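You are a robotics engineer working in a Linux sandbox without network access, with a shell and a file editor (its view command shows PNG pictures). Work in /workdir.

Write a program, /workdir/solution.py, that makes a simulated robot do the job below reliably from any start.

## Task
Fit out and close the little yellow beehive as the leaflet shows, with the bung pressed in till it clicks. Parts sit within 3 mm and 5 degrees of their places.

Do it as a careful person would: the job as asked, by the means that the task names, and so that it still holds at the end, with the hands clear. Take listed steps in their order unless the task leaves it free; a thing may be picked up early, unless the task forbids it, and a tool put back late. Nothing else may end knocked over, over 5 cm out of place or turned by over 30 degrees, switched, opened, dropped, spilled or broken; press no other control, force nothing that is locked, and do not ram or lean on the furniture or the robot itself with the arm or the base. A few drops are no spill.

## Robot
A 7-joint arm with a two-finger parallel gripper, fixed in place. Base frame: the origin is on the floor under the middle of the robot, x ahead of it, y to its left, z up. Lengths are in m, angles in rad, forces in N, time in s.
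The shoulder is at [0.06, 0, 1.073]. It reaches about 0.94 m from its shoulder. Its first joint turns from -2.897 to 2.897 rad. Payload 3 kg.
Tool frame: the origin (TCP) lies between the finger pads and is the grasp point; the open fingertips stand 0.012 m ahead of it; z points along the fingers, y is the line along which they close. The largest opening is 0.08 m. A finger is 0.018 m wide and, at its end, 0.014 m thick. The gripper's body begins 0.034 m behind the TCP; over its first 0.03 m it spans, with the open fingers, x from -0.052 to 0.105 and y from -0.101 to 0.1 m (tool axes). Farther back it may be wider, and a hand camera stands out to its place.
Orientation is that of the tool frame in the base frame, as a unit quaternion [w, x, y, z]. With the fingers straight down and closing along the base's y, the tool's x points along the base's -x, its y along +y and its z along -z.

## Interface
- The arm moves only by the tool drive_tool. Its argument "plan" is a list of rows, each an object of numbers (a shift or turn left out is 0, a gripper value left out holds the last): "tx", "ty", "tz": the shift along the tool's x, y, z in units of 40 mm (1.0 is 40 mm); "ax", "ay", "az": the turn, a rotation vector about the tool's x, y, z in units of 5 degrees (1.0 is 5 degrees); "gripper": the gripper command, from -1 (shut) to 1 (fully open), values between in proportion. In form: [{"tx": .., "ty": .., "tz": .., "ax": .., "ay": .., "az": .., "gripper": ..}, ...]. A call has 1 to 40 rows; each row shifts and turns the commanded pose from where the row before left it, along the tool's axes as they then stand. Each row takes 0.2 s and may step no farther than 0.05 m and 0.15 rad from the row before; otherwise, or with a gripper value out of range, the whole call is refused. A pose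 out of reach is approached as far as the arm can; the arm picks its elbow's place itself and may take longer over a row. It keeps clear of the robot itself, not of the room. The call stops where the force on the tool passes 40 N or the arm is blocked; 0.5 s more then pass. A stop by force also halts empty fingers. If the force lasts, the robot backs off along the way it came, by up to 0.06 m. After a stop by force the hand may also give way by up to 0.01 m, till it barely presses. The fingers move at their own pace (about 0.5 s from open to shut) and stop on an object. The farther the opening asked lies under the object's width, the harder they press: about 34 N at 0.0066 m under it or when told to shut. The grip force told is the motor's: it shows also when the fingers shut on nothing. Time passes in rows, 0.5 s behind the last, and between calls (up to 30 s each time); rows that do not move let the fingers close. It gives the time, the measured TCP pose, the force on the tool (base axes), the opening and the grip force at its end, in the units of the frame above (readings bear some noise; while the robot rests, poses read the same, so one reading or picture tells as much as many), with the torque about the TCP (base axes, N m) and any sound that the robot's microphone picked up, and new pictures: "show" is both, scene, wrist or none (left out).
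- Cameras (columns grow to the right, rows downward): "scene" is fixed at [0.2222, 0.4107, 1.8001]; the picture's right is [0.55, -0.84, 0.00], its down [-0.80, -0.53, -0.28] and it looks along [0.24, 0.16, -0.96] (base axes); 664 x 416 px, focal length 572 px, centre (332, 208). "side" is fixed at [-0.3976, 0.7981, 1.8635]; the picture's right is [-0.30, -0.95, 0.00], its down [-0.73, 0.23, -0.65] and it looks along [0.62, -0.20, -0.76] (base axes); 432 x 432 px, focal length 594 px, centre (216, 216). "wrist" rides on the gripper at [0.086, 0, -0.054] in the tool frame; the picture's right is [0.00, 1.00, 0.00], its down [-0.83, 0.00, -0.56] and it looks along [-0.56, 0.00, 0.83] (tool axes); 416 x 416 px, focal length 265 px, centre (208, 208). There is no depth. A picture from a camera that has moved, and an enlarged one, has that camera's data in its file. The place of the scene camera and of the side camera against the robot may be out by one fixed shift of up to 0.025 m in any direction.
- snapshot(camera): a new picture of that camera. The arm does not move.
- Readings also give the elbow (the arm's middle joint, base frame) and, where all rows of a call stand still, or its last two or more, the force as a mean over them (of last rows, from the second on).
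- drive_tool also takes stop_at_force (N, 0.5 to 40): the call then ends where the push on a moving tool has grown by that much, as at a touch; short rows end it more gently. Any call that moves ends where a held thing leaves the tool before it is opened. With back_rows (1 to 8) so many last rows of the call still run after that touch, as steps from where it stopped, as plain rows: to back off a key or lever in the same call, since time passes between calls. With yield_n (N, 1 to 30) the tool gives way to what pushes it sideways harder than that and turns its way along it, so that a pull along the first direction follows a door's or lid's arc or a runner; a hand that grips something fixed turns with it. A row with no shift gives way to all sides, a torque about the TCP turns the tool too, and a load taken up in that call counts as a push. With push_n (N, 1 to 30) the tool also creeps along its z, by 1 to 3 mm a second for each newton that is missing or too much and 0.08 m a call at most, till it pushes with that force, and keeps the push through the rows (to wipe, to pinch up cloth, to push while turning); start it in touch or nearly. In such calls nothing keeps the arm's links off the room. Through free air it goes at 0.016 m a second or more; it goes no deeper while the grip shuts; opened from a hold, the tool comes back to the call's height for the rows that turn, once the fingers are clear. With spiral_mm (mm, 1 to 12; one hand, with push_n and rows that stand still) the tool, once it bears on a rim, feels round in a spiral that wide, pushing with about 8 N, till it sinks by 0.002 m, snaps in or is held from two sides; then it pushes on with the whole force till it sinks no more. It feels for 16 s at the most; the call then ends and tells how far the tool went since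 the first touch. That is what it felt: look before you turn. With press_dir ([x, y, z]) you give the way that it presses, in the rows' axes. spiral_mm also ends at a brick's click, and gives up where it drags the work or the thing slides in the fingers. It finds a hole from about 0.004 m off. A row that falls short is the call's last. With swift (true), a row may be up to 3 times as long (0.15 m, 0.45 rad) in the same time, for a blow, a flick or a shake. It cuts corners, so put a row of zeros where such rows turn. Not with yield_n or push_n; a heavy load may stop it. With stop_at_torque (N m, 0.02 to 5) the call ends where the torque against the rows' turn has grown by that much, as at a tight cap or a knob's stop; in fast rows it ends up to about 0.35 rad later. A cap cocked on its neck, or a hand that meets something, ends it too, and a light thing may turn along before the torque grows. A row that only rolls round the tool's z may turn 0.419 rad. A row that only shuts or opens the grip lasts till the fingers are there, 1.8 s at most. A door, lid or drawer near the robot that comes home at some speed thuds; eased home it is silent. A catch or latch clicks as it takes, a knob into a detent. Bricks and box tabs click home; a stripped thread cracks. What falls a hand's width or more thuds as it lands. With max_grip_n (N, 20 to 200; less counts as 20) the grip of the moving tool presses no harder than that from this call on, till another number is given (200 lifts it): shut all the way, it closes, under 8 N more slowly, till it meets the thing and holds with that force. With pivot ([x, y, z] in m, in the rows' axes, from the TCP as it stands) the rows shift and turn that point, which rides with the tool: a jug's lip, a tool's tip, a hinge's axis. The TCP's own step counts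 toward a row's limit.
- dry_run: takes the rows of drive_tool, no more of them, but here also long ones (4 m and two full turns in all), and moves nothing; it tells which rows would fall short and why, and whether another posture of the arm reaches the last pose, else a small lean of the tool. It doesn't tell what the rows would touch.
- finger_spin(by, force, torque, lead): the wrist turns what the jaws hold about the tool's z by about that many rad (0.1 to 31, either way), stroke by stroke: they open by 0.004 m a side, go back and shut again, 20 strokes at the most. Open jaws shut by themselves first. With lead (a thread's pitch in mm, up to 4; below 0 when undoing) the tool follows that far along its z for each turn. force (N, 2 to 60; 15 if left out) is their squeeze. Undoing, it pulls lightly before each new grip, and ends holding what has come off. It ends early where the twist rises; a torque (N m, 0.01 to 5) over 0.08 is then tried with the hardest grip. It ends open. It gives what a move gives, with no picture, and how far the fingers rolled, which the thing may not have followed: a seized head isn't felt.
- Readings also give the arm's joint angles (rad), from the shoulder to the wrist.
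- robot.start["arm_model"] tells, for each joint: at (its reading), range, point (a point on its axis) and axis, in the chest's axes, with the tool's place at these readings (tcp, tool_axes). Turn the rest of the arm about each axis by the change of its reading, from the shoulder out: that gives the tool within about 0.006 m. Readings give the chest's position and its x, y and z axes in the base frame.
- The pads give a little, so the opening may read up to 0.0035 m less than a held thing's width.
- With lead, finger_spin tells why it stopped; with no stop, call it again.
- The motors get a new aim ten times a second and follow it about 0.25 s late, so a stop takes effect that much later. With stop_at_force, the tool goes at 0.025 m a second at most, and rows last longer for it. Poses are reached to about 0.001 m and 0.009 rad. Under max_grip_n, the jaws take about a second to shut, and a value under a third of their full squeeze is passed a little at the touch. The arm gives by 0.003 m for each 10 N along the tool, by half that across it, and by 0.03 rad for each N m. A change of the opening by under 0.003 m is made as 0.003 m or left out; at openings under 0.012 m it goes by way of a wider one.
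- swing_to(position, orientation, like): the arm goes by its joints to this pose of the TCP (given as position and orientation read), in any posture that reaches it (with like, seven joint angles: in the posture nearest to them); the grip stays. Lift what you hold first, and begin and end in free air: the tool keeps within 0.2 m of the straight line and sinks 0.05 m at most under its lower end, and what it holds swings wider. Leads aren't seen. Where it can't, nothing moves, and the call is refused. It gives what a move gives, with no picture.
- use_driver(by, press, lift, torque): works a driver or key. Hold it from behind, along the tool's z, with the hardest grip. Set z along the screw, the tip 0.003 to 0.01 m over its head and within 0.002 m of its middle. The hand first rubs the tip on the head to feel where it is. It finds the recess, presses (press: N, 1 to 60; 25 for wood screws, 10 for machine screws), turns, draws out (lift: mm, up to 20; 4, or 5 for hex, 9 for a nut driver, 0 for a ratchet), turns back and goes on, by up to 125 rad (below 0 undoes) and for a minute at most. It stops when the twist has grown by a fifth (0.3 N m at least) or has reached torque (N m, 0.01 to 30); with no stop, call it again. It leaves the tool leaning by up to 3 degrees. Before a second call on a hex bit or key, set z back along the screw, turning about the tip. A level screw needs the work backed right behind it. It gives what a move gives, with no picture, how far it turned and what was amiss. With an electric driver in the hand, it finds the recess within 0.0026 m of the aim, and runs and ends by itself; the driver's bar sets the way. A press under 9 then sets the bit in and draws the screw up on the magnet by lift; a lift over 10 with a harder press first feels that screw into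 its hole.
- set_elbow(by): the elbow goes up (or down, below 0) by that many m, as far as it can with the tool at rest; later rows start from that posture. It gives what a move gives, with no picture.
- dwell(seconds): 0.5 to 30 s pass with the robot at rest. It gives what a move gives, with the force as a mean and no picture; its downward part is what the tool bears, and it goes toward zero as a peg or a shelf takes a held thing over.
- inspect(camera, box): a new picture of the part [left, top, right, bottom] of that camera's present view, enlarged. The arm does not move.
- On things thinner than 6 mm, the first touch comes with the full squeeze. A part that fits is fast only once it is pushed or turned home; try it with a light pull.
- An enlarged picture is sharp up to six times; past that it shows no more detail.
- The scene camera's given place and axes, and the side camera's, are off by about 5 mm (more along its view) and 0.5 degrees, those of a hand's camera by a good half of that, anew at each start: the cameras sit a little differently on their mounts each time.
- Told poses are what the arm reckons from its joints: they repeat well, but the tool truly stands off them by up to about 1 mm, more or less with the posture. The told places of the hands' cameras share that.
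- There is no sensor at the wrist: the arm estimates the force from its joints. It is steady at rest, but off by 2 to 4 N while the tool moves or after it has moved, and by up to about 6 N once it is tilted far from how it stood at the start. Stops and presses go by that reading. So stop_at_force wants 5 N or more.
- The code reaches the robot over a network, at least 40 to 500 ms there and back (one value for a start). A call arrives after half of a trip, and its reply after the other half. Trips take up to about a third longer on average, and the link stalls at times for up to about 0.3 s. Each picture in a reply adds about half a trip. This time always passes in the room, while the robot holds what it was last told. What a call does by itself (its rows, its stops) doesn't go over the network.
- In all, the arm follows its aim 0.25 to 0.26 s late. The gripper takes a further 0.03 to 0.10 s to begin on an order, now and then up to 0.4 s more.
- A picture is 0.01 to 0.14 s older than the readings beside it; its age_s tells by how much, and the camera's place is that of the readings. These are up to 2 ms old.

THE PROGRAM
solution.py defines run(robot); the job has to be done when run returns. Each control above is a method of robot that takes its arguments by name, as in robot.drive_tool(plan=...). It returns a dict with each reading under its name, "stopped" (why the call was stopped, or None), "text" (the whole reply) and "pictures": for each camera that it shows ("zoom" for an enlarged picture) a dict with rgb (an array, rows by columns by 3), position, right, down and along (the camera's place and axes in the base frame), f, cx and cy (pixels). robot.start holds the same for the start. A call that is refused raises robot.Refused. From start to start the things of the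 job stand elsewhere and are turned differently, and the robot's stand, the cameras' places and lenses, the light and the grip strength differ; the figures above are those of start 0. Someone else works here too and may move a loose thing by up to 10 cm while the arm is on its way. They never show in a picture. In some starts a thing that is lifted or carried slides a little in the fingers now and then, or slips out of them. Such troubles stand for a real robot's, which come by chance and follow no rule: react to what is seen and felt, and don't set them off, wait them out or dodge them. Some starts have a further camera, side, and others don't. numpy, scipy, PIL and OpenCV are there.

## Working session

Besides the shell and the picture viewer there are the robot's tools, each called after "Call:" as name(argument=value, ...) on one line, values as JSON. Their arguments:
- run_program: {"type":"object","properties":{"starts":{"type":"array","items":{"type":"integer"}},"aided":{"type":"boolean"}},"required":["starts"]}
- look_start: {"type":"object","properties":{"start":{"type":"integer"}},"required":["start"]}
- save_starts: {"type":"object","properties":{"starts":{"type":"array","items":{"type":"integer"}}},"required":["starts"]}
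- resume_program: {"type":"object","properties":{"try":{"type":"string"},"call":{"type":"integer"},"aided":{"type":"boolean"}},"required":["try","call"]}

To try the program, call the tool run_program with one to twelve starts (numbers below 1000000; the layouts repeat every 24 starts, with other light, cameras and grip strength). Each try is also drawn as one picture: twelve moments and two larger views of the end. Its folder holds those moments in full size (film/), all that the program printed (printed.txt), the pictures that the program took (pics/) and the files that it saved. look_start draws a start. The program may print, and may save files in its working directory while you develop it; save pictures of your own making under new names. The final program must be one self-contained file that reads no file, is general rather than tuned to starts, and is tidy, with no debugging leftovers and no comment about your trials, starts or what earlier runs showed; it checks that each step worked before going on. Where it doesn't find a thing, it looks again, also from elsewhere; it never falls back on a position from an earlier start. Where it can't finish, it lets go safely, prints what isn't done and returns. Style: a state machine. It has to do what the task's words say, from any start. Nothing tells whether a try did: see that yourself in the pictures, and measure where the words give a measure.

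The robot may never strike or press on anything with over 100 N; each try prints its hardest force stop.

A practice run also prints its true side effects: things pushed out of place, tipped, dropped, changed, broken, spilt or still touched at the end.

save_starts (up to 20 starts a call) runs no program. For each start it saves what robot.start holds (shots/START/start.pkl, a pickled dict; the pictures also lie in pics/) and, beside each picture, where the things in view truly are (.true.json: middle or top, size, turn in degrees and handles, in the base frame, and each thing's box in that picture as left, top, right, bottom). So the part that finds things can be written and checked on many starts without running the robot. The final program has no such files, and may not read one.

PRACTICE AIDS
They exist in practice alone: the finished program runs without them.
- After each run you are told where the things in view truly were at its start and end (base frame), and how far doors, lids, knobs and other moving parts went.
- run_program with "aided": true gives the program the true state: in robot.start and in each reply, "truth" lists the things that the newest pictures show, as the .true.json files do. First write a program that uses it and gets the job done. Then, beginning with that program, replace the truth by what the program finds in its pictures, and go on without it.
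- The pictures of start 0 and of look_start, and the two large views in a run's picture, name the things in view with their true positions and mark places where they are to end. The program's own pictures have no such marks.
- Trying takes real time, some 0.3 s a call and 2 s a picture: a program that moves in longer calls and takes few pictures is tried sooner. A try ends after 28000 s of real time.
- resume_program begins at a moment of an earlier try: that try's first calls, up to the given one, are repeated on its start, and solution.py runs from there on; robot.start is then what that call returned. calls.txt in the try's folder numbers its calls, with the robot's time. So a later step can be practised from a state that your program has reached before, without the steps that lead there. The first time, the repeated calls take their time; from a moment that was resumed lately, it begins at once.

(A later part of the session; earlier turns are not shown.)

```bash
cd /workdir; cat src/60_steps*
```

```text
# ----------------------------------------------------------------------------
# The leaflet's steps, and how each part is held for its step
# ----------------------------------------------------------------------------

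@dataclass
class Grip:
    tool: np.ndarray    # the tool's pose in the part's frame
    entry: np.ndarray   # the same before the fingers close: in closing they may draw a light part over and turn it
    width: float
    wide: float         # the opening with which they come down
    cost: float
    play: float = 3.5 * MM  # how much wider than the part they open to let it go

    @property
    def loose(self):
        return max(self.width + self.play, 13 * MM)

    def holds(self, opening):
        """Whether the shut fingers stand as far apart as they should on the part, which may have stayed askew."""
        askew = 20 * MM * np.sin(angle_between(self.entry, self.tool))
        return max(self.width - 4.5 * MM, 2 * MM) < opening < self.width + askew + 2.5 * MM


def grips(spots, heading, width, depths, tilt, asides=(0,), skews=(0,), handicap=0.0):
    """Ways to pinch a part from its top, in mm and degrees; the first spot and depth and that tilt are best.

    spots: places on its top. heading: the camera's side. depths: how far down the fingertips reach.
    asides, skews: how far off centre and how far turned the fingers may come down.
    """
    options = []
    for (i, place), (j, depth), lean in itertools.product(enumerate(spots), enumerate(depths), range(-24, 51, 4)):
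        T = hand_pose(np.array(place) * MM, heading * DEG, lean * DEG) @ shift(z=-FINGER_TIP / 2)
        T = raised(T, (place[2] - depth) * MM - lowest(T, fingers(0)[:1]))
        for aside, skew in itertools.product(asides, skews):
            entry = nudged(T, at_mm(*place), [0, 0, 0, 0, 0, skew * DEG]) @ shift(y=aside * MM)
            wide = ((width + 26 * np.sin(abs(skew) * DEG)) / np.cos(skew * DEG) + 2 * abs(aside) + 12) * MM
            cost = handicap + 0.15 * i + 0.6 * j + ((lean - tilt) / 25) ** 2 + abs(aside) / 8 + abs(skew) / 20
            if wide < WIDE_OPEN + 5 * MM:
                options.append(Grip(T, entry, width * MM, min(wide, WIDE_OPEN), cost))
    return options


def pinches(spots, axis, width, play=3.5):
    """Ways to pinch a part that has fallen over: closing along this axis of it, at the spots (mm), from all round."""
    options, axes = [], np.eye(3)
    for place, angle, side, back in itertools.product(spots, np.arange(0, 360, 12) * DEG, (1, -1), (0, 4, 8)):
        across, ahead = side * axes[axis], apply(turn(*axes[axis] * angle), axes[axis - 1])
        T = pose(np.c_[np.cross(across, ahead), across, ahead], (np.array(place) - back * ahead) * MM)
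        options.append(Grip(T, T, width * MM, (width + 12) * MM, 1.5 + back / 8, play * MM))
    return options


@dataclass(eq=False)
class Step:
    """Putting a part on a seat. Places and heights are in mm from the seat."""
    part: Thing
    base: Thing                     # what it goes on or in
    seat: np.ndarray                # its pose there
    grips: list
    halts: tuple = ((0, 0, 20),)    # places from which to look on the way in
    mouths: tuple = (10,)           # heights at which it is steadied before it goes straight on down
    slack: float = 8                # held up higher than this, it has missed its seat
    drops: tuple = (0,)             # heights from which it may be let go where the fingers have no room lower down
    leans: tuple = (0,)             # the degrees by which it may lean when it is let go
    tolerance: float = 2.4          # farther from its seat than this, it is taken up and set right
    aside: bool = False             # whether it only moves the part about, to make room or to take it better

    @property
    def goal(self):
        return self.base.pose @ self.seat


def leaflet_steps(bench):
    """The steps in the leaflet's order."""
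    hive, board = bench.hive, bench.board
    excluder_grips = grips([(0, 0, 88)], 90, 4, (20, 12), 12) + pinches([(0, 0, 79), (0, 38, 79)], 0, 4)
    feeder_grips = grips([(0, 0, 88)], 0, 12, (19, 12), 8)
    frame_grips = grips([(0, 0, 84)], 90, 16, (17, 12, 6), 10) + pinches([(0, 0, 80), (0, 30, 80)], 0, 16)
    block_grips = grips([(0, -y, 22) for y in (2, 4, 6, 8, 10)], 90, 50, (13, 9), 24, (0, -11, 11))
    board_grips = grips([(x, y, 20) for y in (0, -20, -40) for x in (49, -49)], 90, 14, (13,), 4, (0, -12, 12))
    bung_grips = grips([(0, 0, 17.5)], 0, 37, (9.5,), 0, (0, -9, 9, -18, 18))
    roof_grips = grips([(0, 0, 57)], 0, 20, (19,), 8, (0, -12, 12))
    return [
        Step(bench.excluder, hive, at_mm(SLOT_X, 0, 10), excluder_grips, [(6, 0, 104)], [94]),
        Step(bench.feeder, hive, at_mm(73, 0, 10), feeder_grips, [(0, 0, 104)], [94, 3], tolerance=1.6),
        *[Step(frame, hive, at_mm(x, 0, 15), frame_grips, [(0, 0, 100), (0, 0, 20)], [11], 5, (0, 8, 14))
          for frame, x in zip(bench.frames, NOTCH_X)],
        Step(bench.block, hive, at_mm(CRADLE[0], CRADLE[1] + 0.3, 10), block_grips, [(0, -4, 105)], [8], 2.2),
        Step(board, hive, at_mm(0, 0, 100), board_grips, [(0, 0, 20)], [4], 4.5, tolerance=1.6),
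        Step(bench.bung, board, at_mm(0, 0, 0), bung_grips, [(0, 0, 36), (0, 0, 18)], [8], 3.5),
        Step(bench.roof, hive, at_mm(0, 0, 90), roof_grips, [(0, 0, 45)], [19, 3], 5, tolerance=1.6),
    ]


def spare_grips(bench):
    """Further grips that serve only to move things about on the table."""
    across = grips([(-x, 0, 22) for x in (0, 8, 16)], 0, 24, (15,), 0, (0, -12, 12, -24, 24), (0, -20, 20, -40, 40))
    cornerwise = [grip for skew in (-8, 8, -16, 16, -24, 24) for grip in grips(
        [(0, 0, 22)], 90 + skew, 50 * np.cos(skew * DEG) + 23 * np.sin(abs(skew) * DEG), (15,), 20, handicap=abs(skew) / 20)]
    by_lug_or_foot = pinches([(0, 54, 80), (0, -54, 80)], 2, 8, 26) + pinches([(0, 0, 6), (0, 34, 6)], 0, 12)
    return {
        **dict.fromkeys(bench.frames, by_lug_or_foot),
        bench.block: across + cornerwise + pinches([(0, 0, 11)], 0, 50) + pinches([(0, 0, 12), (15, 0, 11)], 1, 23)
                     + pinches([(16, 0, 11)], 2, 22),
        bench.feeder: pinches([(0, 0, 79)], 1, 12) + pinches([(0, 34, 55), (0, 34, 12), (0, 0, 12)], 0, 41),
        bench.bung: pinches([(0, 0, 11.5)], 0, 37),
        bench.rack: grips([(0, 54, 100)], 0, 12, (20,), 4),
        bench.stand: grips([(0, y, 22) for y in (0, 25)], 90, 48, (15,), 4),
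    }


@dataclass
class Plan:
    step: Step
    grip: Grip
    pick: np.ndarray    # the turn that makes the part lie the way round that the grip means
    place: np.ndarray   # its pose, so turned, against its seat when it is let go
    drop: float         # the same upward
    cost: float


EASY = 6.0      # a plan that costs no more than this needs no bettering
UPSIDE_DOWN = 125 * DEG


class Planner:
    def __init__(self, bench, steps):
        self.bench = bench
        self.setbacks = []      # poses of the tool from which taking a part has come to nothing
        self.handles = spare_grips(bench)
        for step in steps:
            self.handles[step.part] = step.grips + self.handles.get(step.part, [])

    def picks(self, part, T, options):
        """(cost, grip, turn) for each of the grips with which the part can be taken at T, the best first."""
        bench, ways = self.bench, []
        obstacles, beside = bench.obstacles(part), Obstacles(bench.around(part))
        itself, bearing = Obstacles([(T, part.shape.hull)]), bench.arm.reach.bearing(T[:3, 3])
        for grip in options:
            tools = [(T @ spin @ grip.entry, spin) for spin in part.shape.alike(np.eye(4))]
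            cost, tool, spin = min(((bench.strain(tool, grip.wide, obstacles, LIFT) + 0.2 * abs(wrap(yaw_of(tool) - bearing)),
                                     tool, spin) for tool, spin in tools), key=first)
            if np.isfinite(cost):
                cost += grip.cost + shortfall(itself.clearance(tool, HAND), 2 * MM, 8 * MM)
                cost += sum(1.5 * np.exp(-((offset(tool, P) / MM_DEG / 12) ** 2).sum()) for P in self.setbacks)
                if not np.allclose(grip.entry, grip.tool):
                    cost += shortfall(beside.clearance(tool @ inverse(grip.tool), part.shape.hull), 3 * MM, 10 * MM)
                hand = np.vstack([HAND, fingers(grip.wide)])
                if np.isfinite(cost) and all(solids.clearance(backed(tool, by), hand) > 0
                                             for by in (0, 0.02, 0.05) for solids in (itself, obstacles)):
                    ways.append((cost, grip, spin))
        return sorted(ways, key=first)

    def seating(self, step, ways):
        """The best of the ways to take the part that also serves to seat it, or None."""
        bench, part, goal, best = self.bench, step.part, step.goal, None
        obstacles = bench.obstacles(part)
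        for cost, grip, pick in ways:
            heading = yaw_of(part.pose @ pick @ grip.tool)
            spins = [pick] if part in bench.holders else part.shape.alike(np.eye(4))
            for drop, lean, spin in itertools.product(step.drops, step.leans, spins):
                total = cost + drop / 30 + abs(lean) / 12
                if best and total >= best.cost:
                    continue
                T = nudged(goal @ spin, goal @ spin @ grip.tool, [0, 0, 0, 0, lean * DEG, 0])
                T = raised(T, lowest(goal, part.shape.hull) - lowest(T, part.shape.hull))
                tool = raised(T @ grip.tool, drop * MM)
                total += bench.strain(tool, grip.loose, obstacles, LIFT) + 0.2 * abs(wrap(yaw_of(tool) - heading))
                if total < (best.cost if best else np.inf):
                    best = Plan(step, grip, pick, inverse(goal) @ T, drop * MM, total)
        return best

    def free_places(self, part, T):
        """(room, pose) for the places on the table to which the part at T could be shifted."""
        bench, shape = self.bench, part.shape
        beside, core = Obstacles(bench.around(part)), (shape.corners(T) + apply(T, shape.middle)) / 2
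        for x, y in itertools.product(np.arange(-0.6, 0.6, 0.025), repeat=2):
            way = shift(*bench.table.pose[:3, :2] @ (x, y))
            if bench.on_table(apply(way, core), 25 * MM):
                room = beside.clearance(way @ T, shape.hull)
                if room > 12 * MM:
                    yield room, way @ T

    def set_down(self, part, T, base=None, leans=(0,)):
        base = base or self.bench.table
        return Step(part, base, inverse(base.pose) @ T, self.handles[part], leans=leans, aside=True)

    def rests(self, part):
        """Steps that stand the part on free parts of the table; one that is upside down is first laid on its side."""
        bench, lean = self.bench, lean_of(part.pose)
        beside, rest = Obstacles(bench.around(part)), turn(x=np.pi / 2 * (lean > UPSIDE_DOWN))
        rest = bench.table.pose @ raised(rest, -lowest(rest, part.shape.hull))
        places = sorted(self.free_places(part, rest), key=lambda place: (
            0.1 * np.linalg.norm((place[1] - bench.hive.pose)[:3, 3]) - min(place[0], 0.07)))
        for (_, T), yaw in itertools.product(places[::2][:45], [0, 90, 45, 135] + [180, 270] * int(lean > UPSIDE_DOWN)):
            T = nudged(T, middle_axes(part.shape, T), [0, 0, 0, 0, 0, yaw * DEG])
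            if beside.clearance(T, part.shape.hull) > 12 * MM:
                yield self.set_down(part, T, leans=(0, -10, 10, -20, 20) if lean > 20 * DEG else (0,))

    def hangings(self, frame):
        """Steps that lay a frame's lugs on the walls of the holder or the hive, where it has room to swing down."""
        bench = self.bench
        beside = Obstacles(bench.around(frame))
        for base, x, side in itertools.product((bench.rack, bench.hive), (0, -12, 12, -24, 24, -36, 36, -48, 48, -60, 60),
                                               (1, -1)):
            lugs = base.pose @ at_mm(x, 0, 109)
            swing = [lugs @ turn(y=side * angle * DEG) @ at_mm(0, 0, -80) for angle in (-20, 0, 25, 50, 70, 90)]
            free = list(itertools.takewhile(lambda T: beside.clearance(T, FRAME.hull[1:]) > 2 * MM, swing))
            yield from (self.set_down(frame, T, base) for T in free[3:])

    def staging(self, step, limit):
        """A plan under this cost that sets the part down where, and as, it can be taken better; or None."""
        part, best = step.part, None
        ways = self.picks(part, part.pose, self.handles[part])[:60]
        rests = self.hangings if part.shape is FRAME and lean_of(part.pose) < UPSIDE_DOWN else self.rests
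        for rest in rests(part) if ways else ():
            move = after = self.seating(rest, ways)
            if move and move.cost < limit and lean_of(rest.goal) < 20 * DEG:
                after = self.seating(step, self.picks(part, rest.goal, step.grips))
            if after and max(move.cost, after.cost) < limit:
                best, limit = move, max(move.cost, after.cost)
                if limit < max(ways[0][0] + 2, 3):
                    break
        return best

    def plan(self, step):
        """A plan for the step, or else one that makes the step possible or easier; None if there is neither."""
        part = step.part
        best = self.seating(step, self.picks(part, part.pose, step.grips))
        if step.aside or part.shape is EXCLUDER or best and (best.cost < EASY or part.shape is FRAME):
            return best
        return self.staging(step, best.cost - 2 if best else np.inf) or best

    def pusher(self, part, direction, length):
        """(cost, first pose, last pose) of the shut fingers for pushing the part that far; None if they have no room."""
        bench, solid, options = self.bench, (part.pose, part.shape.hull), []
        obstacles, itself = bench.obstacles(part), Obstacles([solid])
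        middle, heights = apply(part.pose, part.shape.middle), part.shape.corners(part.pose)[:, 2]
        bearing, hand = np.arctan2(direction[1], direction[0]), np.vstack([HAND, fingers(0)])
        for height, aside in itertools.product(np.linspace(heights.max() - 7 * MM, heights.min() + 7 * MM, 8),
                                               np.arange(-12, 13, 3) * MM):
            behind = apply(upright((*middle[:2], height), bearing), (-0.2, aside, 0))
            spot = behind + direction * (cast(behind, direction, [solid]) - 14 * MM).clip(0, 1)
            for heading, tilt in itertools.product(np.arange(4) * np.pi / 2, np.array([0, 16, -16, 32]) * DEG):
                tool = hand_pose(spot, bearing + heading, tilt) @ shift(z=-FINGER_TIP / 2)
                if 0 < itself.clearance(shift(*-8 * MM * direction) @ tool, hand) < 20 * MM:
                    way = [shift(*direction * s) @ tool for s in (-8 * MM, length / 2, length + 3 * MM)]
                    if all(obstacles.clearance(backed(T, by), hand) > MM for T in way for by in (0, 0.03)):
                        cost = max(bench.strain(T, 0, obstacles, LIFT) for T in way)
                        options.append((cost + abs(aside) / 0.01 + (height - heights.min()) / 0.05, way[0], way[-1]))
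        return min((option for option in options if np.isfinite(option[0])), key=first, default=None)

    def shove(self, part):
        """(first pose, last pose of the fingers, the part's new pose) for pushing it to where it can be taken; or None."""
        bench, shape, T = self.bench, part.shape, part.pose
        beside = Obstacles(bench.around(part))
        least = min(beside.clearance(T, shape.hull), 3 * MM) - 2.5 * MM
        along = min((T[:3, axis] for axis in np.argsort(shape.low - shape.high)[:2]), key=lambda v: round(abs(v[2]), 1))
        swings = np.array([0, 180, 90, -90, 45, -45, 135, -135]) * DEG
        directions = [apply(turn(z=swing), unit(along * [1, 1, 0])) for swing in swings]
        for length in np.arange(0.02, 0.11, 0.01):
            directions = [d for d in directions if beside.clearance(shift(*d * length) @ T, shape.hull) > least
                          and bench.on_table(apply(T, shape.middle)[None] + d * length, 10 * MM)]
            for direction in directions:
                if any(cost < EASY for cost, _, _ in self.picks(part, shift(*direction * (length - 0.008)) @ T, self.handles[part])):
                    way = self.pusher(part, direction, length)
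                    if way:
                        return *way[1:], shift(*direction * length) @ T
        return None

    def parking(self, thing):
        """Steps that set a thing aside: on the table, the nearest first, and last on the crown board's battens."""
        bench, board = self.bench, self.bench.board
        places = sorted((T for _, T in self.free_places(thing, thing.pose)),
                        key=lambda T: np.linalg.norm((T - thing.pose)[:3, 3]))
        steps = [self.set_down(thing, T) for T in places[1:60]]
        if thing is bench.rack and board.holder is bench.table and board.pose is not None:
            steps.append(self.set_down(thing, pose(thing.pose[:3, :3], apply(board.pose, (0, 0, BOARD.high[2]))), board))
        return steps

    @contextmanager
    def supposing(self, thing, T):
        """For the time being, take a thing on the table to be at T or, with None, gone."""
        home, thing.place = thing.place, None if T is None else inverse(self.bench.table.pose) @ T
        yield
        thing.place = home

    def clearing(self, step):
        """A step that moves a neighbour out of this step's way, or None."""
        bench, part = self.bench, step.part
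        neighbours = [thing for thing in bench.loose if thing.holder is bench.table and thing is not part.root
                      and thing.pose is not None and lean_of(thing.pose) < 5 * DEG]
        for thing in sorted(neighbours, key=lambda t: distance(part.pose[None, :3, 3], t.pose, t.shape.hull)[0])[:2]:
            with self.supposing(thing, None):
                ideal = self.plan(step)
                options = [grip for _, grip, _ in self.picks(part, part.pose, self.handles[part])]
            ways = self.picks(thing, thing.pose, self.handles[thing]) if ideal else []
            for aside in self.parking(thing) if ways else ():
                limit = max(ideal.cost + 2, EASY)
                with self.supposing(thing, aside.goal):
                    plan = any(cost < limit for cost, _, _ in self.picks(part, part.pose, options)) and self.plan(step)
                if plan and plan.cost < limit and self.seating(aside, ways):
                    return aside
        return None
```

```bash
cd /workdir; head -290 src/70_machine*
```

```text
# ----------------------------------------------------------------------------
# The state machine
# ----------------------------------------------------------------------------

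class State(Enum):
    """Each state's value names the method that runs it and returns the next state."""
    FIND_HIVE = "find_hive"
    CALIBRATE = "calibrate"
    SURVEY = "survey"
    GLANCE = "glance"
    CHOOSE = "choose"
    MAKE_ROOM = "make_room"
    LOCATE = "locate"
    GRASP = "grasp"
    CARRY = "carry"
    INSERT = "insert"
    PRESS = "press"
    RELEASE = "release"
    CHECK = "check"
    SLIPPED = "slipped"
    SEARCH = "search"
    RECOVER = "recover"
    SWEEP = "sweep"
    BACK_OFF = "back_off"
    PUT_BACK = "put_back"
    GIVE_UP = "give_up"
    FINISH = "finish"
    END = None


TABLE_HEIGHTS = np.arange(0.6, 0.91, 0.05)
BEARINGS = np.array([0, -35, 35, -70, 70]) * DEG      # bearings, from the first one, from which to look for the hive
OVERVIEWS = [(0, 0), (0.28, 0), (-0.29, 0), (0.36, 0.14), (0.36, -0.14), (-0.36, 0.14), (-0.36, -0.14), (0, -0.16)]
IN_HOLDER = MM_DEG * [0.7, 0.7, 0.3, 0.2, 1, 0.4]
ON_SEAT = MM_DEG * [1.5, 1.5, 0.3, 0.3, 0.5, 1.5]
OFF_SEAT = MM_DEG * [2, 2, 2, 2, 2, 2]
NUDGES = [(0, 0), (0, 0), (0.9, 0), (-0.9, 0), (0, 0.9), (0, -0.9)]     # mm, for one try after another
MOST_VISITS = 14    # to one state during one of the leaflet's steps


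class Job:
    def __init__(self, robot):
        self.robot = robot
        self.arm = Arm(robot)
        self.home = self.arm.aim
        self.bench = Bench(self.arm)
        self.todo = leaflet_steps(self.bench)
        self.planner = Planner(self.bench, self.todo)
        self.plan = None
        self.glances = []           # (tool pose, view) from before the part was taken
        self.former = None          # the part's pose in those views
        self.origin = None          # the step that would put it back where it was taken
        self.held = None            # its pose in the tool's frame
        self.last_seen = None       # its pose when it left the fingers
        self.misses = 0             # how often it has failed to go home since it was taken
        self.clicked = False        # whether the bung has been heard to click since it was taken
        self.halted = None          # the state in which a move was last blocked
        self.visits = Counter()     # how often each state has run for the present step

    def run(self):
        state = State.FIND_HIVE
        while state is not State.END:
            self.visits[state] += 1
            if self.visits[state] > MOST_VISITS:
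                state = State.END if state is State.GIVE_UP else State.GIVE_UP
                continue
            dbg('==', state.name, self.todo[0].part.name if self.todo else '')
            try:
                state = getattr(self, state.value)()
            except Slipped:
                dbg('SLIPPED', np.round(offset(self.arm.tool @ self.held, self.bench.hive.pose)[:3] / MM))
                self.let_go()
                state = State.SLIPPED
            except (Blocked, self.robot.Refused):
                dbg('BLOCKED')
                self.halted = self.halted if state is State.BACK_OFF else state
                state = State.BACK_OFF

    @property
    def part(self):
        return self.todo[0].part

    # Getting to know the bench

    def find_hive(self):
        """Find the hive roughly in a wide view, then exactly from close by. Each new try is made from elsewhere."""
        arm, bench, tries = self.arm, self.bench, self.visits[State.FIND_HIVE] - 1
        if tries:
            bearing = arm.reach.bearing(self.home[:3, 3]) + BEARINGS[tries % len(BEARINGS)]
            lookout = hand_pose(apply(upright(arm.reach.shoulder, bearing), (0.42, 0, 0.16)), bearing, 45 * DEG)
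            arm.rise(lookout[2, 3] - arm.aim[2, 3])
            arm.cross(lookout)
        rough, backing = max((spot_hive(view, TABLE_HEIGHTS, arm.reach.shoulder, 0.95)
                              for view in [arm.scene()] + ([arm.look()] if tries else [])), key=second)
        dbg('scene hive', backing)
        if backing > 0.4:
            top = apply(rough, (0, 0, HIVE.high[2]))
            arm.rise(rough[2, 3] + 0.36 - arm.aim[2, 3])
            arm.cross(arm.view_pose(top, arm.reach.bearing(top) + np.pi, 0, 0.31))
            T, backing = spot_hive(arm.look(), rough[2, 3] + np.arange(-0.04, 0.041, 0.02), top, 0.12)
            dbg('wrist hive', backing)
            if backing > 0.75:
                bench.table.pose, bench.hive.place = T, np.eye(4)
                return State.CALIBRATE
        return State.FIND_HIVE

    def calibrate(self):
        """See the hive from four sides: that gives the table's height and the hand camera's true seat."""
        arm, bench = self.arm, self.bench
        T, sightings = bench.hive.pose, []
        top = apply(T, (0, 0, HIVE.high[2]))
        for swing, tilt in np.array([(80, 0), (180, -10), (270, 10), (0, 35)]) * DEG:
            arm.cross(arm.view_pose(top, arm.reach.bearing(top) + swing, tilt, 0.29))
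            view = arm.look(HIVE.corners(T, 12 * MM))
            seen, backing = track(HIVE, T, [view], spans_for(HIVE, (16, 16, 9, 0, 0, 1)), ANYWHERE)
            dbg('calib', backing)
            if backing < 0.7:
                return State.FIND_HIVE
            sightings.append((view, fit(HIVE, seen, [view], ANYWHERE, 1.5 * MM)))
        T, arm.mount = calibrate(sightings)
        dbg('mount', np.round(offset(arm.mount, np.eye(4)) / MM_DEG, 2), 'hive', T[:3, 3], yaw_of(T) / DEG)
        bench.table.pose = upright(T[:3, 3], yaw_of(T))
        return State.SURVEY

    def overview(self, point):
        """A wide view of the table round a point, from above all that stands there."""
        arm = self.arm
        bearing = arm.reach.bearing(point)
        tool = arm.view_pose(apply(upright(point, bearing), (0.04, 0, 0)), bearing, 22 * DEG, 0.46)
        arm.rise(tool[2, 3] - arm.aim[2, 3])
        arm.cross(tool)
        return arm.look()

    def survey(self):
        bench, views = self.bench, []
        for count, (x, y) in enumerate(OVERVIEWS, 1):
            views.append(self.overview(apply(bench.table.pose, (x, y, 0))))
            if count < 3:
                continue
            if bench.leaflet.pose is None:
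                T = spot_leaflet(views, bench.table.pose)
                bench.leaflet.place = None if T is None else inverse(bench.table.pose) @ T
            for thing in bench.loose:
                if thing.pose is None:
                    bench.find(thing, views if count == 3 else views[-1:], bench.table.pose[:3, 3], 0.6)
            if all(thing.pose is not None for thing in bench.things):
                break
        bench.note_extent()
        for thing in bench.things: dbg('  at', thing.name, None if thing.pose is None else (np.round(thing.pose[:3, 3], 4), round(yaw_of(thing.pose) / DEG, 1)))
        return State.GLANCE

    def glance(self):
        """Look over both ends of the next part's way, for what has moved and for comparing should it get lost."""
        arm, bench, part = self.arm, self.bench, self.part
        if part.pose is None:
            return State.SWEEP
        way = (part.pose - bench.hive.pose)[:3, 3] * [1, 1, 0]
        way = way if np.linalg.norm(way) > 0.2 else 0.2 * unit(way + 0.01 * bench.hive.pose[:3, 0])
        arm.open(WIDE_OPEN)
        self.glances = []
        for point in bench.hive.pose[:3, 3] + np.outer((0, 1), way):
            view = self.overview(point)
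            bench.review(view, point)
            self.glances.append((arm.aim, view))
        self.former = part.pose
        dbg('STATE', [(t.name, t.holder and t.holder.name, None if t.pose is None else np.round(t.pose[:3], 5).tolist()) for t in [bench.table, *bench.things]])
        return State.CHOOSE

    # Taking a part

    def choose(self):
        step = self.todo[0]
        self.plan = self.planner.plan(step)
        if self.plan: dbg('plan', self.plan.cost, np.round(self.plan.grip.tool[:3, 3] / MM, 1), 'tilt', round(np.arcsin(self.entry()[2, 0]) / DEG), 'entry', np.round(offset(self.plan.grip.entry, self.plan.grip.tool) / MM_DEG), 'drop', self.plan.drop, *(['STAGING', np.round(offset(self.plan.step.goal, self.bench.hive.pose) / MM_DEG), 'lean', lean_of(self.plan.step.goal @ self.plan.place) / DEG] if self.plan.step is not step else []))
        return State.LOCATE if self.plan else State.MAKE_ROOM

    def make_room(self):
        """The fingers can't get at the part: push it out into the open, or else shift a neighbour first."""
        arm, step = self.arm, self.todo[0]
        shove = self.part.holder not in self.bench.holders and self.planner.shove(self.part)
        if shove:
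            begin, end, pushed = shove
            dbg('SHOVE!', np.round(offset(begin, self.bench.hive.pose) / MM_DEG), np.round((end - begin)[:3, 3] / MM))
            arm.open(0)
            self.bench.travel(arm.reach.drawn_in(raised(backed(begin, 0.03), 0.03), 0))
            if arm.feel(backed(begin, 0.03), 5 * MM) and arm.settle(begin):
                arm.feel(end, 3 * MM, 9)
                arm.feel(between(arm.aim, begin, 0.1))
                self.part.pose = pushed
            arm.rise(LIFT, 0.012)
            return State.SEARCH
        aside = not step.aside and self.planner.clearing(step)
        if not aside:
            return State.GIVE_UP
        dbg('CLEARING!', aside.part.name, np.round(offset(aside.goal, aside.part.pose) / MM_DEG))
        if aside.part in self.bench.holders and strayed(aside.part.shape, aside.goal, aside.part.pose) > 0.038:
            self.todo.insert(1, self.planner.set_down(aside.part, aside.part.pose))
        self.todo.insert(0, aside)
        self.origin = self.last_seen = None
        return State.GLANCE

    def entry(self):
        """The tool's pose for closing on the part."""
        return self.part.pose @ self.plan.pick @ self.plan.grip.entry

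    def over_part(self, by):
        """The same with the fingertips drawn back to this far over the part."""
        entry = self.entry()
        top = self.part.shape.corners(self.part.pose)[:, 2].max()
        return self.arm.reach.drawn_in(backed(entry, min(top - lowest(entry, fingers(0)), 0.04) + by), 0)

    def sight_part(self):
        """Look at the part, and first at its holder if it has one; False if it isn't where it was."""
        bench, part = self.bench, self.part
        whole = part.holder if part.holder in bench.holders else part
        view = self.arm.look(whole.shape.corners(whole.pose, 12 * MM))
        if whole is part:
            return bench.follow(part, view, (10, 10, 0, 0, 0, 10))
        return (bench.follow(whole, view)
                and bench.follow(part, view, (2, 0, 0, 0, 4, 0), IN_HOLDER, part.pose @ shift(z=8 * MM), step=MM))

    def locate(self):
        arm, bench, part = self.arm, self.bench, self.part
        was, over = part.pose, self.over_part(0.05)
        bench.travel(arm.reach.drawn_in(raised(over, max(bench.floor + 0.17 - over[2, 3], 0))))
        if bench.review(arm.look(), was[:3, 3]):
            return State.GLANCE
        arm.open(self.plan.grip.wide)
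        if not self.sight_part():
            return State.SEARCH
        return State.GRASP if strayed(part.shape, was, part.pose) < 7 * MM else State.CHOOSE

    def grasp(self):
        arm, bench, plan, part = self.arm, self.bench, self.plan, self.part
        if not arm.feel(self.over_part(12 * MM), 5 * MM, 10) or not self.sight_part():
            return State.SEARCH
        arm.move(self.over_part(12 * MM))
        arm.settle(self.entry())
        dbg('at grasp', np.round(offset(arm.tool, self.entry()) / MM_DEG, 2), arm.force)
        if arm.tool[2, 3] > self.entry()[2, 3] + 2 * MM:
            return self.missed_grasp()
        arm.shut()
        dbg('shut', arm.width / MM, np.round(offset(arm.tool, self.entry()) / MM_DEG, 2), arm.force)
        if not plan.grip.holds(arm.width):
            arm.open(plan.grip.wide)
            return self.missed_grasp()
        self.held, arm.load, self.misses = inverse(plan.grip.tool), arm.width, 0
        self.clicked &= part is not bench.bung
        self.origin = replace(plan.step, base=part.holder, seat=part.place, halts=plan.step.halts[:1])
        bench.lodge(part, None, None)
        arm.rise(20 * MM, 5 * MM)
        return State.CARRY

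    def missed_grasp(self):
        self.planner.setbacks.append(self.entry())
        self.arm.move(self.over_part(12 * MM), 5 * MM)
        return State.CHOOSE if self.visits[State.GRASP] % 3 else State.RECOVER

    # Seating it

    def over_seat(self, place):
        """The tool's pose that has the held part at this place (mm) from its seat."""
        step = self.plan.step
        return shift(*step.base.pose[:3, :3] @ place * MM) @ step.goal @ self.plan.place @ inverse(self.held)

    def from_seat(self):
        """Where (mm) the held part is, seen from its seat."""
        step = self.plan.step
        return (self.arm.tool @ self.held - step.goal @ self.plan.place)[:3, 3] @ step.base.pose[:3, :3] / MM

    def height(self):
        return self.from_seat()[2]

    def carry(self):
        """Take the part to its first halt; a frame goes along the middle of the frame holder and of the hive."""
        arm, bench, step = self.arm, self.bench, self.plan.step
        there, stops = raised(self.over_seat(step.halts[0]), 8 * MM), []
        if (np.linalg.norm(self.from_seat()[:2]) < 8 and self.height() < step.halts[0][2]
                and angle_between(there, arm.aim) < 8 * DEG):
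            return State.INSERT
        if self.part.shape is FRAME and {self.origin.base, step.base} == {bench.rack, bench.hive}:
            for holder, tool, other in ((self.origin.base, arm.aim, there), (step.base, there, arm.aim)):
                here, far = (offset(T, holder.pose)[0] for T in (tool, other))
                stops.append(shift(*holder.pose[:3, 0] * (np.sign(far) * holder.shape.high[0] - here)) @ tool)
        bench.travel(*stops, there, load=(self.held, self.part.shape.hull))
        return State.INSERT

    def sight_held(self):
```

```bash
cd /workdir; tail -n +291 src/70_machine*; cat dev/hook.py
```

```text
        """Measure how the part sits in the fingers; gives the wide one of the views taken for that."""
        arm, shape = self.arm, self.part.shape
        corners = shape.corners(self.held, 5 * MM)
        near_end = apply(arm.tool, corners[corners[:, 0] > corners[:, 0].max() - 0.06])
        views = [arm.look()] + ([arm.look(near_end)] if shape.radius < 0.1 else [])
        T, backing = track_held(shape, arm.tool @ self.held, views, arm.tool, self.bench.around(exact=True))
        dbg('HELD1' if strayed(shape, T, arm.tool @ self.held) > 2 * MM else 'held', backing, np.round(offset(inverse(arm.tool) @ T @ self.plan.grip.tool, np.eye(4)) / MM_DEG, 1))
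        if backing > 0.5:
            self.held = inverse(arm.tool) @ T
        return views[0]

    def sight_base(self, base, view):
        """Measure where a seat's base stands, if the view shows enough of it; False if it isn't there."""
        bench = self.bench
        hidden_by = [] if self.held is None else [(self.arm.tool @ self.held, self.part.shape.hull)]
        if base is bench.table:
            return True
        seen = Outline(base.shape, base.pose, view, [*bench.around(base), *hidden_by]).share_seen
        if seen > 0.13 and bench.follow(base, view, (8, 8, 0, 0, 0, 3), BENEATH, hidden_by=hidden_by):
            return True
        bench.adjust(base, view, hidden_by)
        return seen < 0.4

    def line_up(self, halt):
        """Bring the part to this place before its seat, looking at both; False if that fails."""
        for _ in range(3):
            before = self.over_seat(halt)
            free = self.arm.feel(before, 4 * MM)
            if not self.sight_base(self.plan.step.base, self.sight_held()):
                return False
            if np.abs(offset(self.over_seat(halt), before) / MM_DEG).max() < 2.5:
                break
            self.arm.rise(self.over_seat(halt)[2, 3] - self.arm.aim[2, 3], 5 * MM)
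        return free

    def lower(self, nudge):
        """Feel the part down onto its seat, or as far as the fingers can go; False if it hasn't got there."""
        arm, plan, step = self.arm, self.plan, self.plan.step
        sag = (arm.tool @ inverse(plan.grip.tool) - arm.tool @ self.held)[2, 3]
        last = (plan.drop - sag) / MM if plan.drop else -12
        free = all(arm.settle(self.over_seat((*nudge, max(mouth, last)))) for mouth in step.mouths)
        dbg('mouth', free, np.round(offset(arm.tool @ self.held, step.goal @ plan.place) / MM_DEG, 1))
        if free and last < step.mouths[-1]:
            free = arm.feel(raised(arm.aim, (last - self.height()) * MM))
        dbg('down', free, np.round(offset(arm.tool @ self.held, step.goal @ plan.place) / MM_DEG, 1), arm.force)
        if plan.drop:
            return self.height() < last + 3
        if free or self.height() > step.slack:
            self.sight_held()
        return -8 < self.height() < step.slack

    def insert(self):
        """Try to seat the part. If the last try leaves it nearly home, it is let go there and looked at."""
        arm, step = self.arm, self.plan.step
        arm.heard = ""
        halts = [halt for halt in step.halts if halt[2] < self.height() + 10] or step.halts[-1:]
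        if all(self.line_up(halt) for halt in halts):
            if self.lower(NUDGES[self.misses]) or self.misses == len(NUDGES) - 1 and -8 < self.height() < 24:
                return State.PRESS if self.part is self.bench.bung and step is self.todo[0] else State.RELEASE
        dbg('INSERT FAILED', self.height())
        return self.retry()

    def retry(self):
        """Draw the part back from its seat for another try."""
        height, halt = self.height(), min(halt[2] for halt in self.plan.step.halts)
        self.arm.rise(max(halt - height, 6) * MM, 5 * MM)
        self.misses += 1
        return State.INSERT if self.misses < len(NUDGES) else State.PUT_BACK

    def press(self):
        arm = self.arm
        for force in (26, 37):
            if "snap" not in arm.heard:
                arm.feel(raised(arm.aim, -(self.height() + 14) * MM), MM, force)
                arm.note(self.robot.dwell(seconds=0.5))
                dbg('pressed', self.height(), arm.force, arm.heard)
        self.clicked = "snap" in arm.heard
        return State.RELEASE if self.clicked else self.retry()

    def let_go(self):
        self.last_seen, self.held = self.arm.tool @ self.held @ inverse(self.plan.pick), None

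    def release(self):
        arm, plan, step = self.arm, self.plan, self.plan.step
        if not plan.drop:
            arm.move(raised(pose(arm.aim[:3, :3], arm.tool[:3, 3]), 0.4 * MM))
        arm.open(max(plan.grip.loose, arm.width + 3.5 * MM))
        self.let_go()
        self.bench.lodge(step.part, step.base, step.seat)
        arm.rise(LIFT, 0.012)
        if step is self.todo[0]:
            return State.CHECK
        return State.RECOVER if lean_of(self.last_seen) > 7 * DEG else State.CHOOSE

    def close_views(self, T, base):
        """Views of the part, at about T, from one side after another; the base shows how they fit together."""
        arm, bench, shape = self.arm, self.bench, self.part.shape
        points = np.vstack([shape.corners(T, 25 * MM)] + ([] if base is bench.table else [base.shape.corners(base.pose)]))
        for count, tool in enumerate(bench.viewpoints(shape, T, bench.around(self.part, True), 0.17 + shape.radius)[:3]):
            bench.travel(tool)
            view, was = arm.look(points), base.pose
            self.sight_base(base, view)
            if count and base is not bench.table:
                back = was @ inverse(base.pose)
                view.camera, base.root.pose = back @ view.camera, back @ base.root.pose
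            yield view

    def seated(self, T):
        """Whether the part is on its seat if this is its pose. After each try to set it right, a little less is asked."""
        step, shape = self.todo[0], self.part.shape
        x, y, z, *angles = offset(nearest_turn(shape.alike(T), step.goal), step.goal) / MM_DEG
        if step.aside:
            return np.hypot(x, y) < 10 and abs(z) < 6 and np.linalg.norm(angles) < 10
        if shape is BUNG:
            angles[2] = 0 if self.clicked else np.inf
        limit = min(step.tolerance + 0.35 * max(self.visits[State.CHECK] - 1, 0), 2.7)
        return np.hypot(x, y) < limit and abs(z) < 2.4 and np.abs(angles).max() < 3.5

    def next_step(self):
        self.todo.pop(0)
        self.glances, self.origin, self.last_seen = [], None, None
        self.visits.clear()
        return State.GLANCE if self.todo else State.FINISH

    def check(self):
        """Look at the part until the views together tell a pose on its seat from the best one off it."""
        step, part, views, sure = self.todo[0], self.part, [], False
        for view in self.close_views(step.goal, step.base):
            views.append(view)
            others = self.bench.around(part, True, apart=True)
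            on_seat = track(part.shape, step.goal, views, spans_for(part.shape, (3, 3, 0, 0, 0, 2), MM), ON_SEAT,
                            others=others)
            rival = track(part.shape, raised(step.goal, 5 * MM), views, spans_for(part.shape, (6, 4, 4, 5, 0, 2)),
                          OFF_SEAT, others=others)
            dbg('CHECK', part.name, on_seat[1], np.round(offset(on_seat[0], step.goal) / MM_DEG, 1), 'rival', rival[1], np.round(offset(rival[0], step.goal) / MM_DEG, 1))
            T = (on_seat if on_seat[1] > rival[1] - 0.035 * len(views) else rival)[0]
            sure = support(part.shape, T, views, others, 1.2 * MM) > 0.95 - 0.15 * len(views)
            if sure and self.seated(T) and len(views) > bool(self.plan.drop):
                part.pose = T
                return self.next_step()
        dbg('OFFSEAT!')
        if sure and on_seat[1] > 0.75:
            part.pose = T
            return State.CHOOSE
        return State.RECOVER

    # Troubles

    def slipped(self):
        """A part that slips out just over the place where it came from has most likely dropped back."""
        self.arm.rise(0.06, 0.012)
        if strayed(self.part.shape, self.last_seen, self.origin.goal) < 0.03 and lean_of(self.origin.goal) < 5 * DEG:
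            self.bench.lodge(self.part, self.origin.base, self.origin.seat)
            return State.CHOOSE
        return State.RECOVER

    def search(self):
        """Look for the part, or its holder, upright on the table round where it was last seen."""
        bench, part = self.bench, self.part
        thing = part.holder if part.holder in bench.holders else part
        was = thing.pose
        if thing.holder is bench.table and lean_of(was) < 5 * DEG:
            if bench.find(thing, [self.overview(was[:3, 3])], was[:3, 3], 0.3):
                if strayed(thing.shape, was, thing.pose) > 4 * MM or self.visits[State.SEARCH] % 2:
                    return State.GLANCE if self.origin is None else State.CHOOSE
        return State.RECOVER

    def recover(self):
        """Find a part that has got away, in whatever posture, from what has changed since the glances."""
        arm, bench, step, part = self.arm, self.bench, self.todo[0], self.part
        expected = [T for T in (part.pose, self.last_seen, step.goal, self.former) if T is not None]
        bench.lodge(part, None, None)
        traces = []
        for tool, before in self.glances:
            arm.rise(tool[2, 3] - arm.aim[2, 3])
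            arm.cross(tool)
            arm.open(WIDE_OPEN)
            traces.append(Traces(before, arm.look(), bench.solids(exact=True), (self.former, part.shape.hull)))
        hunt = Hunt(part.shape, traces, bench, expected)
        dbg('HUNT', part.name, [np.round(T[:3], 5).tolist() for T in expected])
        for _ in range(3):
            guesses = hunt.guesses()
            middle = apply(guesses[0], part.shape.middle)
            base = bench.hive if distance(middle[None], bench.hive.pose, HIVE.hull)[0] < 0.05 else bench.table
            T, backing = hunt.settle(guesses, list(self.close_views(guesses[0], bench.topmost(base))))
            dbg('FOUND!', backing, hunt.rate(T), np.round(offset(T, bench.hive.pose) / MM_DEG, 1), 'middle', apply(T, part.shape.middle), 'lean', lean_of(T) / DEG)
            if backing + 0.2 * max(hunt.rate(T) - 0.8, 0) > 0.6:
                return self.note_found(nearest_turn(part.shape.alike(T), self.former), base)
            hunt.rule_out(middle)
        return State.SWEEP

    def note_found(self, T, base):
        step, part = self.todo[0], self.part
        if self.seated(T):
            self.bench.lodge(part, step.base, inverse(step.base.pose) @ T)
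            return self.next_step()
        if self.origin and self.origin.base in self.bench.holders and strayed(part.shape, T, self.origin.goal) < 4 * MM:
            base, T = self.origin.base, self.origin.goal
        self.bench.lodge(part, base, inverse(base.pose) @ T)
        return State.CHOOSE

    def sweep(self):
        """Look all over the bench for the part, or its holder, standing upright."""
        bench, part = self.bench, self.part
        thing = part.holder if part.holder in bench.holders else part
        if thing in bench.loose:
            bench.lodge(thing, bench.table, None)
            for x, y in OVERVIEWS:
                point = apply(bench.table.pose, (x, y, 0))
                if bench.find(thing, [self.overview(point)], point, 0.3):
                    return State.GLANCE
        return State.RECOVER if self.glances and self.visits[State.SWEEP] < 3 else State.GIVE_UP

    def back_off(self):
        """Get clear after a blocked move, and take up what was being done."""
        arm, bench = self.arm, self.bench
        arm.drive(divided(arm.aim, arm.reach.drawn_in(raised(arm.aim, 0.04), 0), 8 * MM, 0.1))
        arm.unwind()
        if bench.extent is None:
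            return State.FIND_HIVE
        if self.held is not None:
            return State.CARRY if self.visits[State.BACK_OFF] % 2 else State.PUT_BACK
        if self.halted is State.RELEASE:
            return State.CHECK if self.plan.step is self.todo[0] else State.CHOOSE
        if self.halted in (State.LOCATE, State.GRASP):
            self.planner.setbacks.append(self.entry())
            return State.CHOOSE
        return self.halted

    def put_back(self):
        """Return the part to where it came from, so as to have the hand and its camera free."""
        if self.plan.step is self.origin:
            return State.GIVE_UP
        self.planner.setbacks.append(self.origin.goal @ self.plan.pick @ self.plan.grip.entry)
        self.plan, self.misses = replace(self.plan, step=self.origin, place=self.plan.pick, drop=0.0), 0
        return State.CARRY

    # Ending

    def give_up(self):
        arm = self.arm
        if self.held is not None:
            arm.feel(raised(arm.aim, self.bench.floor - arm.aim[2, 3]), 4 * MM)
            arm.open(self.plan.grip.loose)
            self.let_go()
        print("Not done:", ", ".join(step.part.name for step in self.todo))
        return State.FINISH

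    def finish(self):
        if self.bench.table.pose is not None:
            self.arm.rise(self.bench.floor + 0.3 - self.arm.aim[2, 3])
        return State.END


def run(robot):
    Job(robot).run()


import pickle as _pickle, builtins as _b, time as _time, traceback as _tb
np.set_printoptions(precision=4, suppress=True, linewidth=200)
_run = run
TRUTH = []
REPLAY = False
_LOG = []
def dbg(*a):
    line = '[%d] ' % (len(REC.log) - 1) + ' '.join(('%.3f' % x) if isinstance(x, float) else str(x) for x in a)
    _LOG.append(line)
    if REPLAY: _b.print(line)
def print(*a):
    dbg('PRINT', *a)
    if not REPLAY: _b.print(*a)
class _Rec:
    def __init__(s, robot):
        s._r = robot; s.start = robot.start; s.Refused = robot.Refused; s.log = [('start', {}, robot.start)]
        TRUTH[:] = robot.start.get('truth') or []
    def __getattr__(s, name):
        def call(**kw):
            r = getattr(s._r, name)(**kw); s.log.append((name, kw, r))
            if r.get('truth'): TRUTH[:] = r['truth']
            if r.get('stopped'): dbg('   STOP', r['stopped'][:150], r.get('position'), r.get('force'))
            if name == 'drive_tool' and 'out of reach' in r['text']: dbg('   UNREACHED!', r.get('out of reach, approached as far as the arm can', '')[:100])
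            for k in r:
                if 'sound' in k or 'hear' in k: dbg('   SOUND', k, r[k])
            return r
        return call
def run(robot):
    global REC
    REC = _Rec(robot)
    try:
        _run(REC)
        if TRUTH: REC.snapshot(camera='scene')
    except Exception:
        dbg('EXC', _tb.format_exc()); raise
    finally:
        if not REPLAY:
            dbg('cpu', _time.process_time())
            open('log.txt', 'w').write('\n'.join(_LOG) + '\n')
            for k in range(0, len(REC.log), 150): _pickle.dump(REC.log[k:k + 150], open('rec%02d.pkl' % (k // 150), 'wb'))
```

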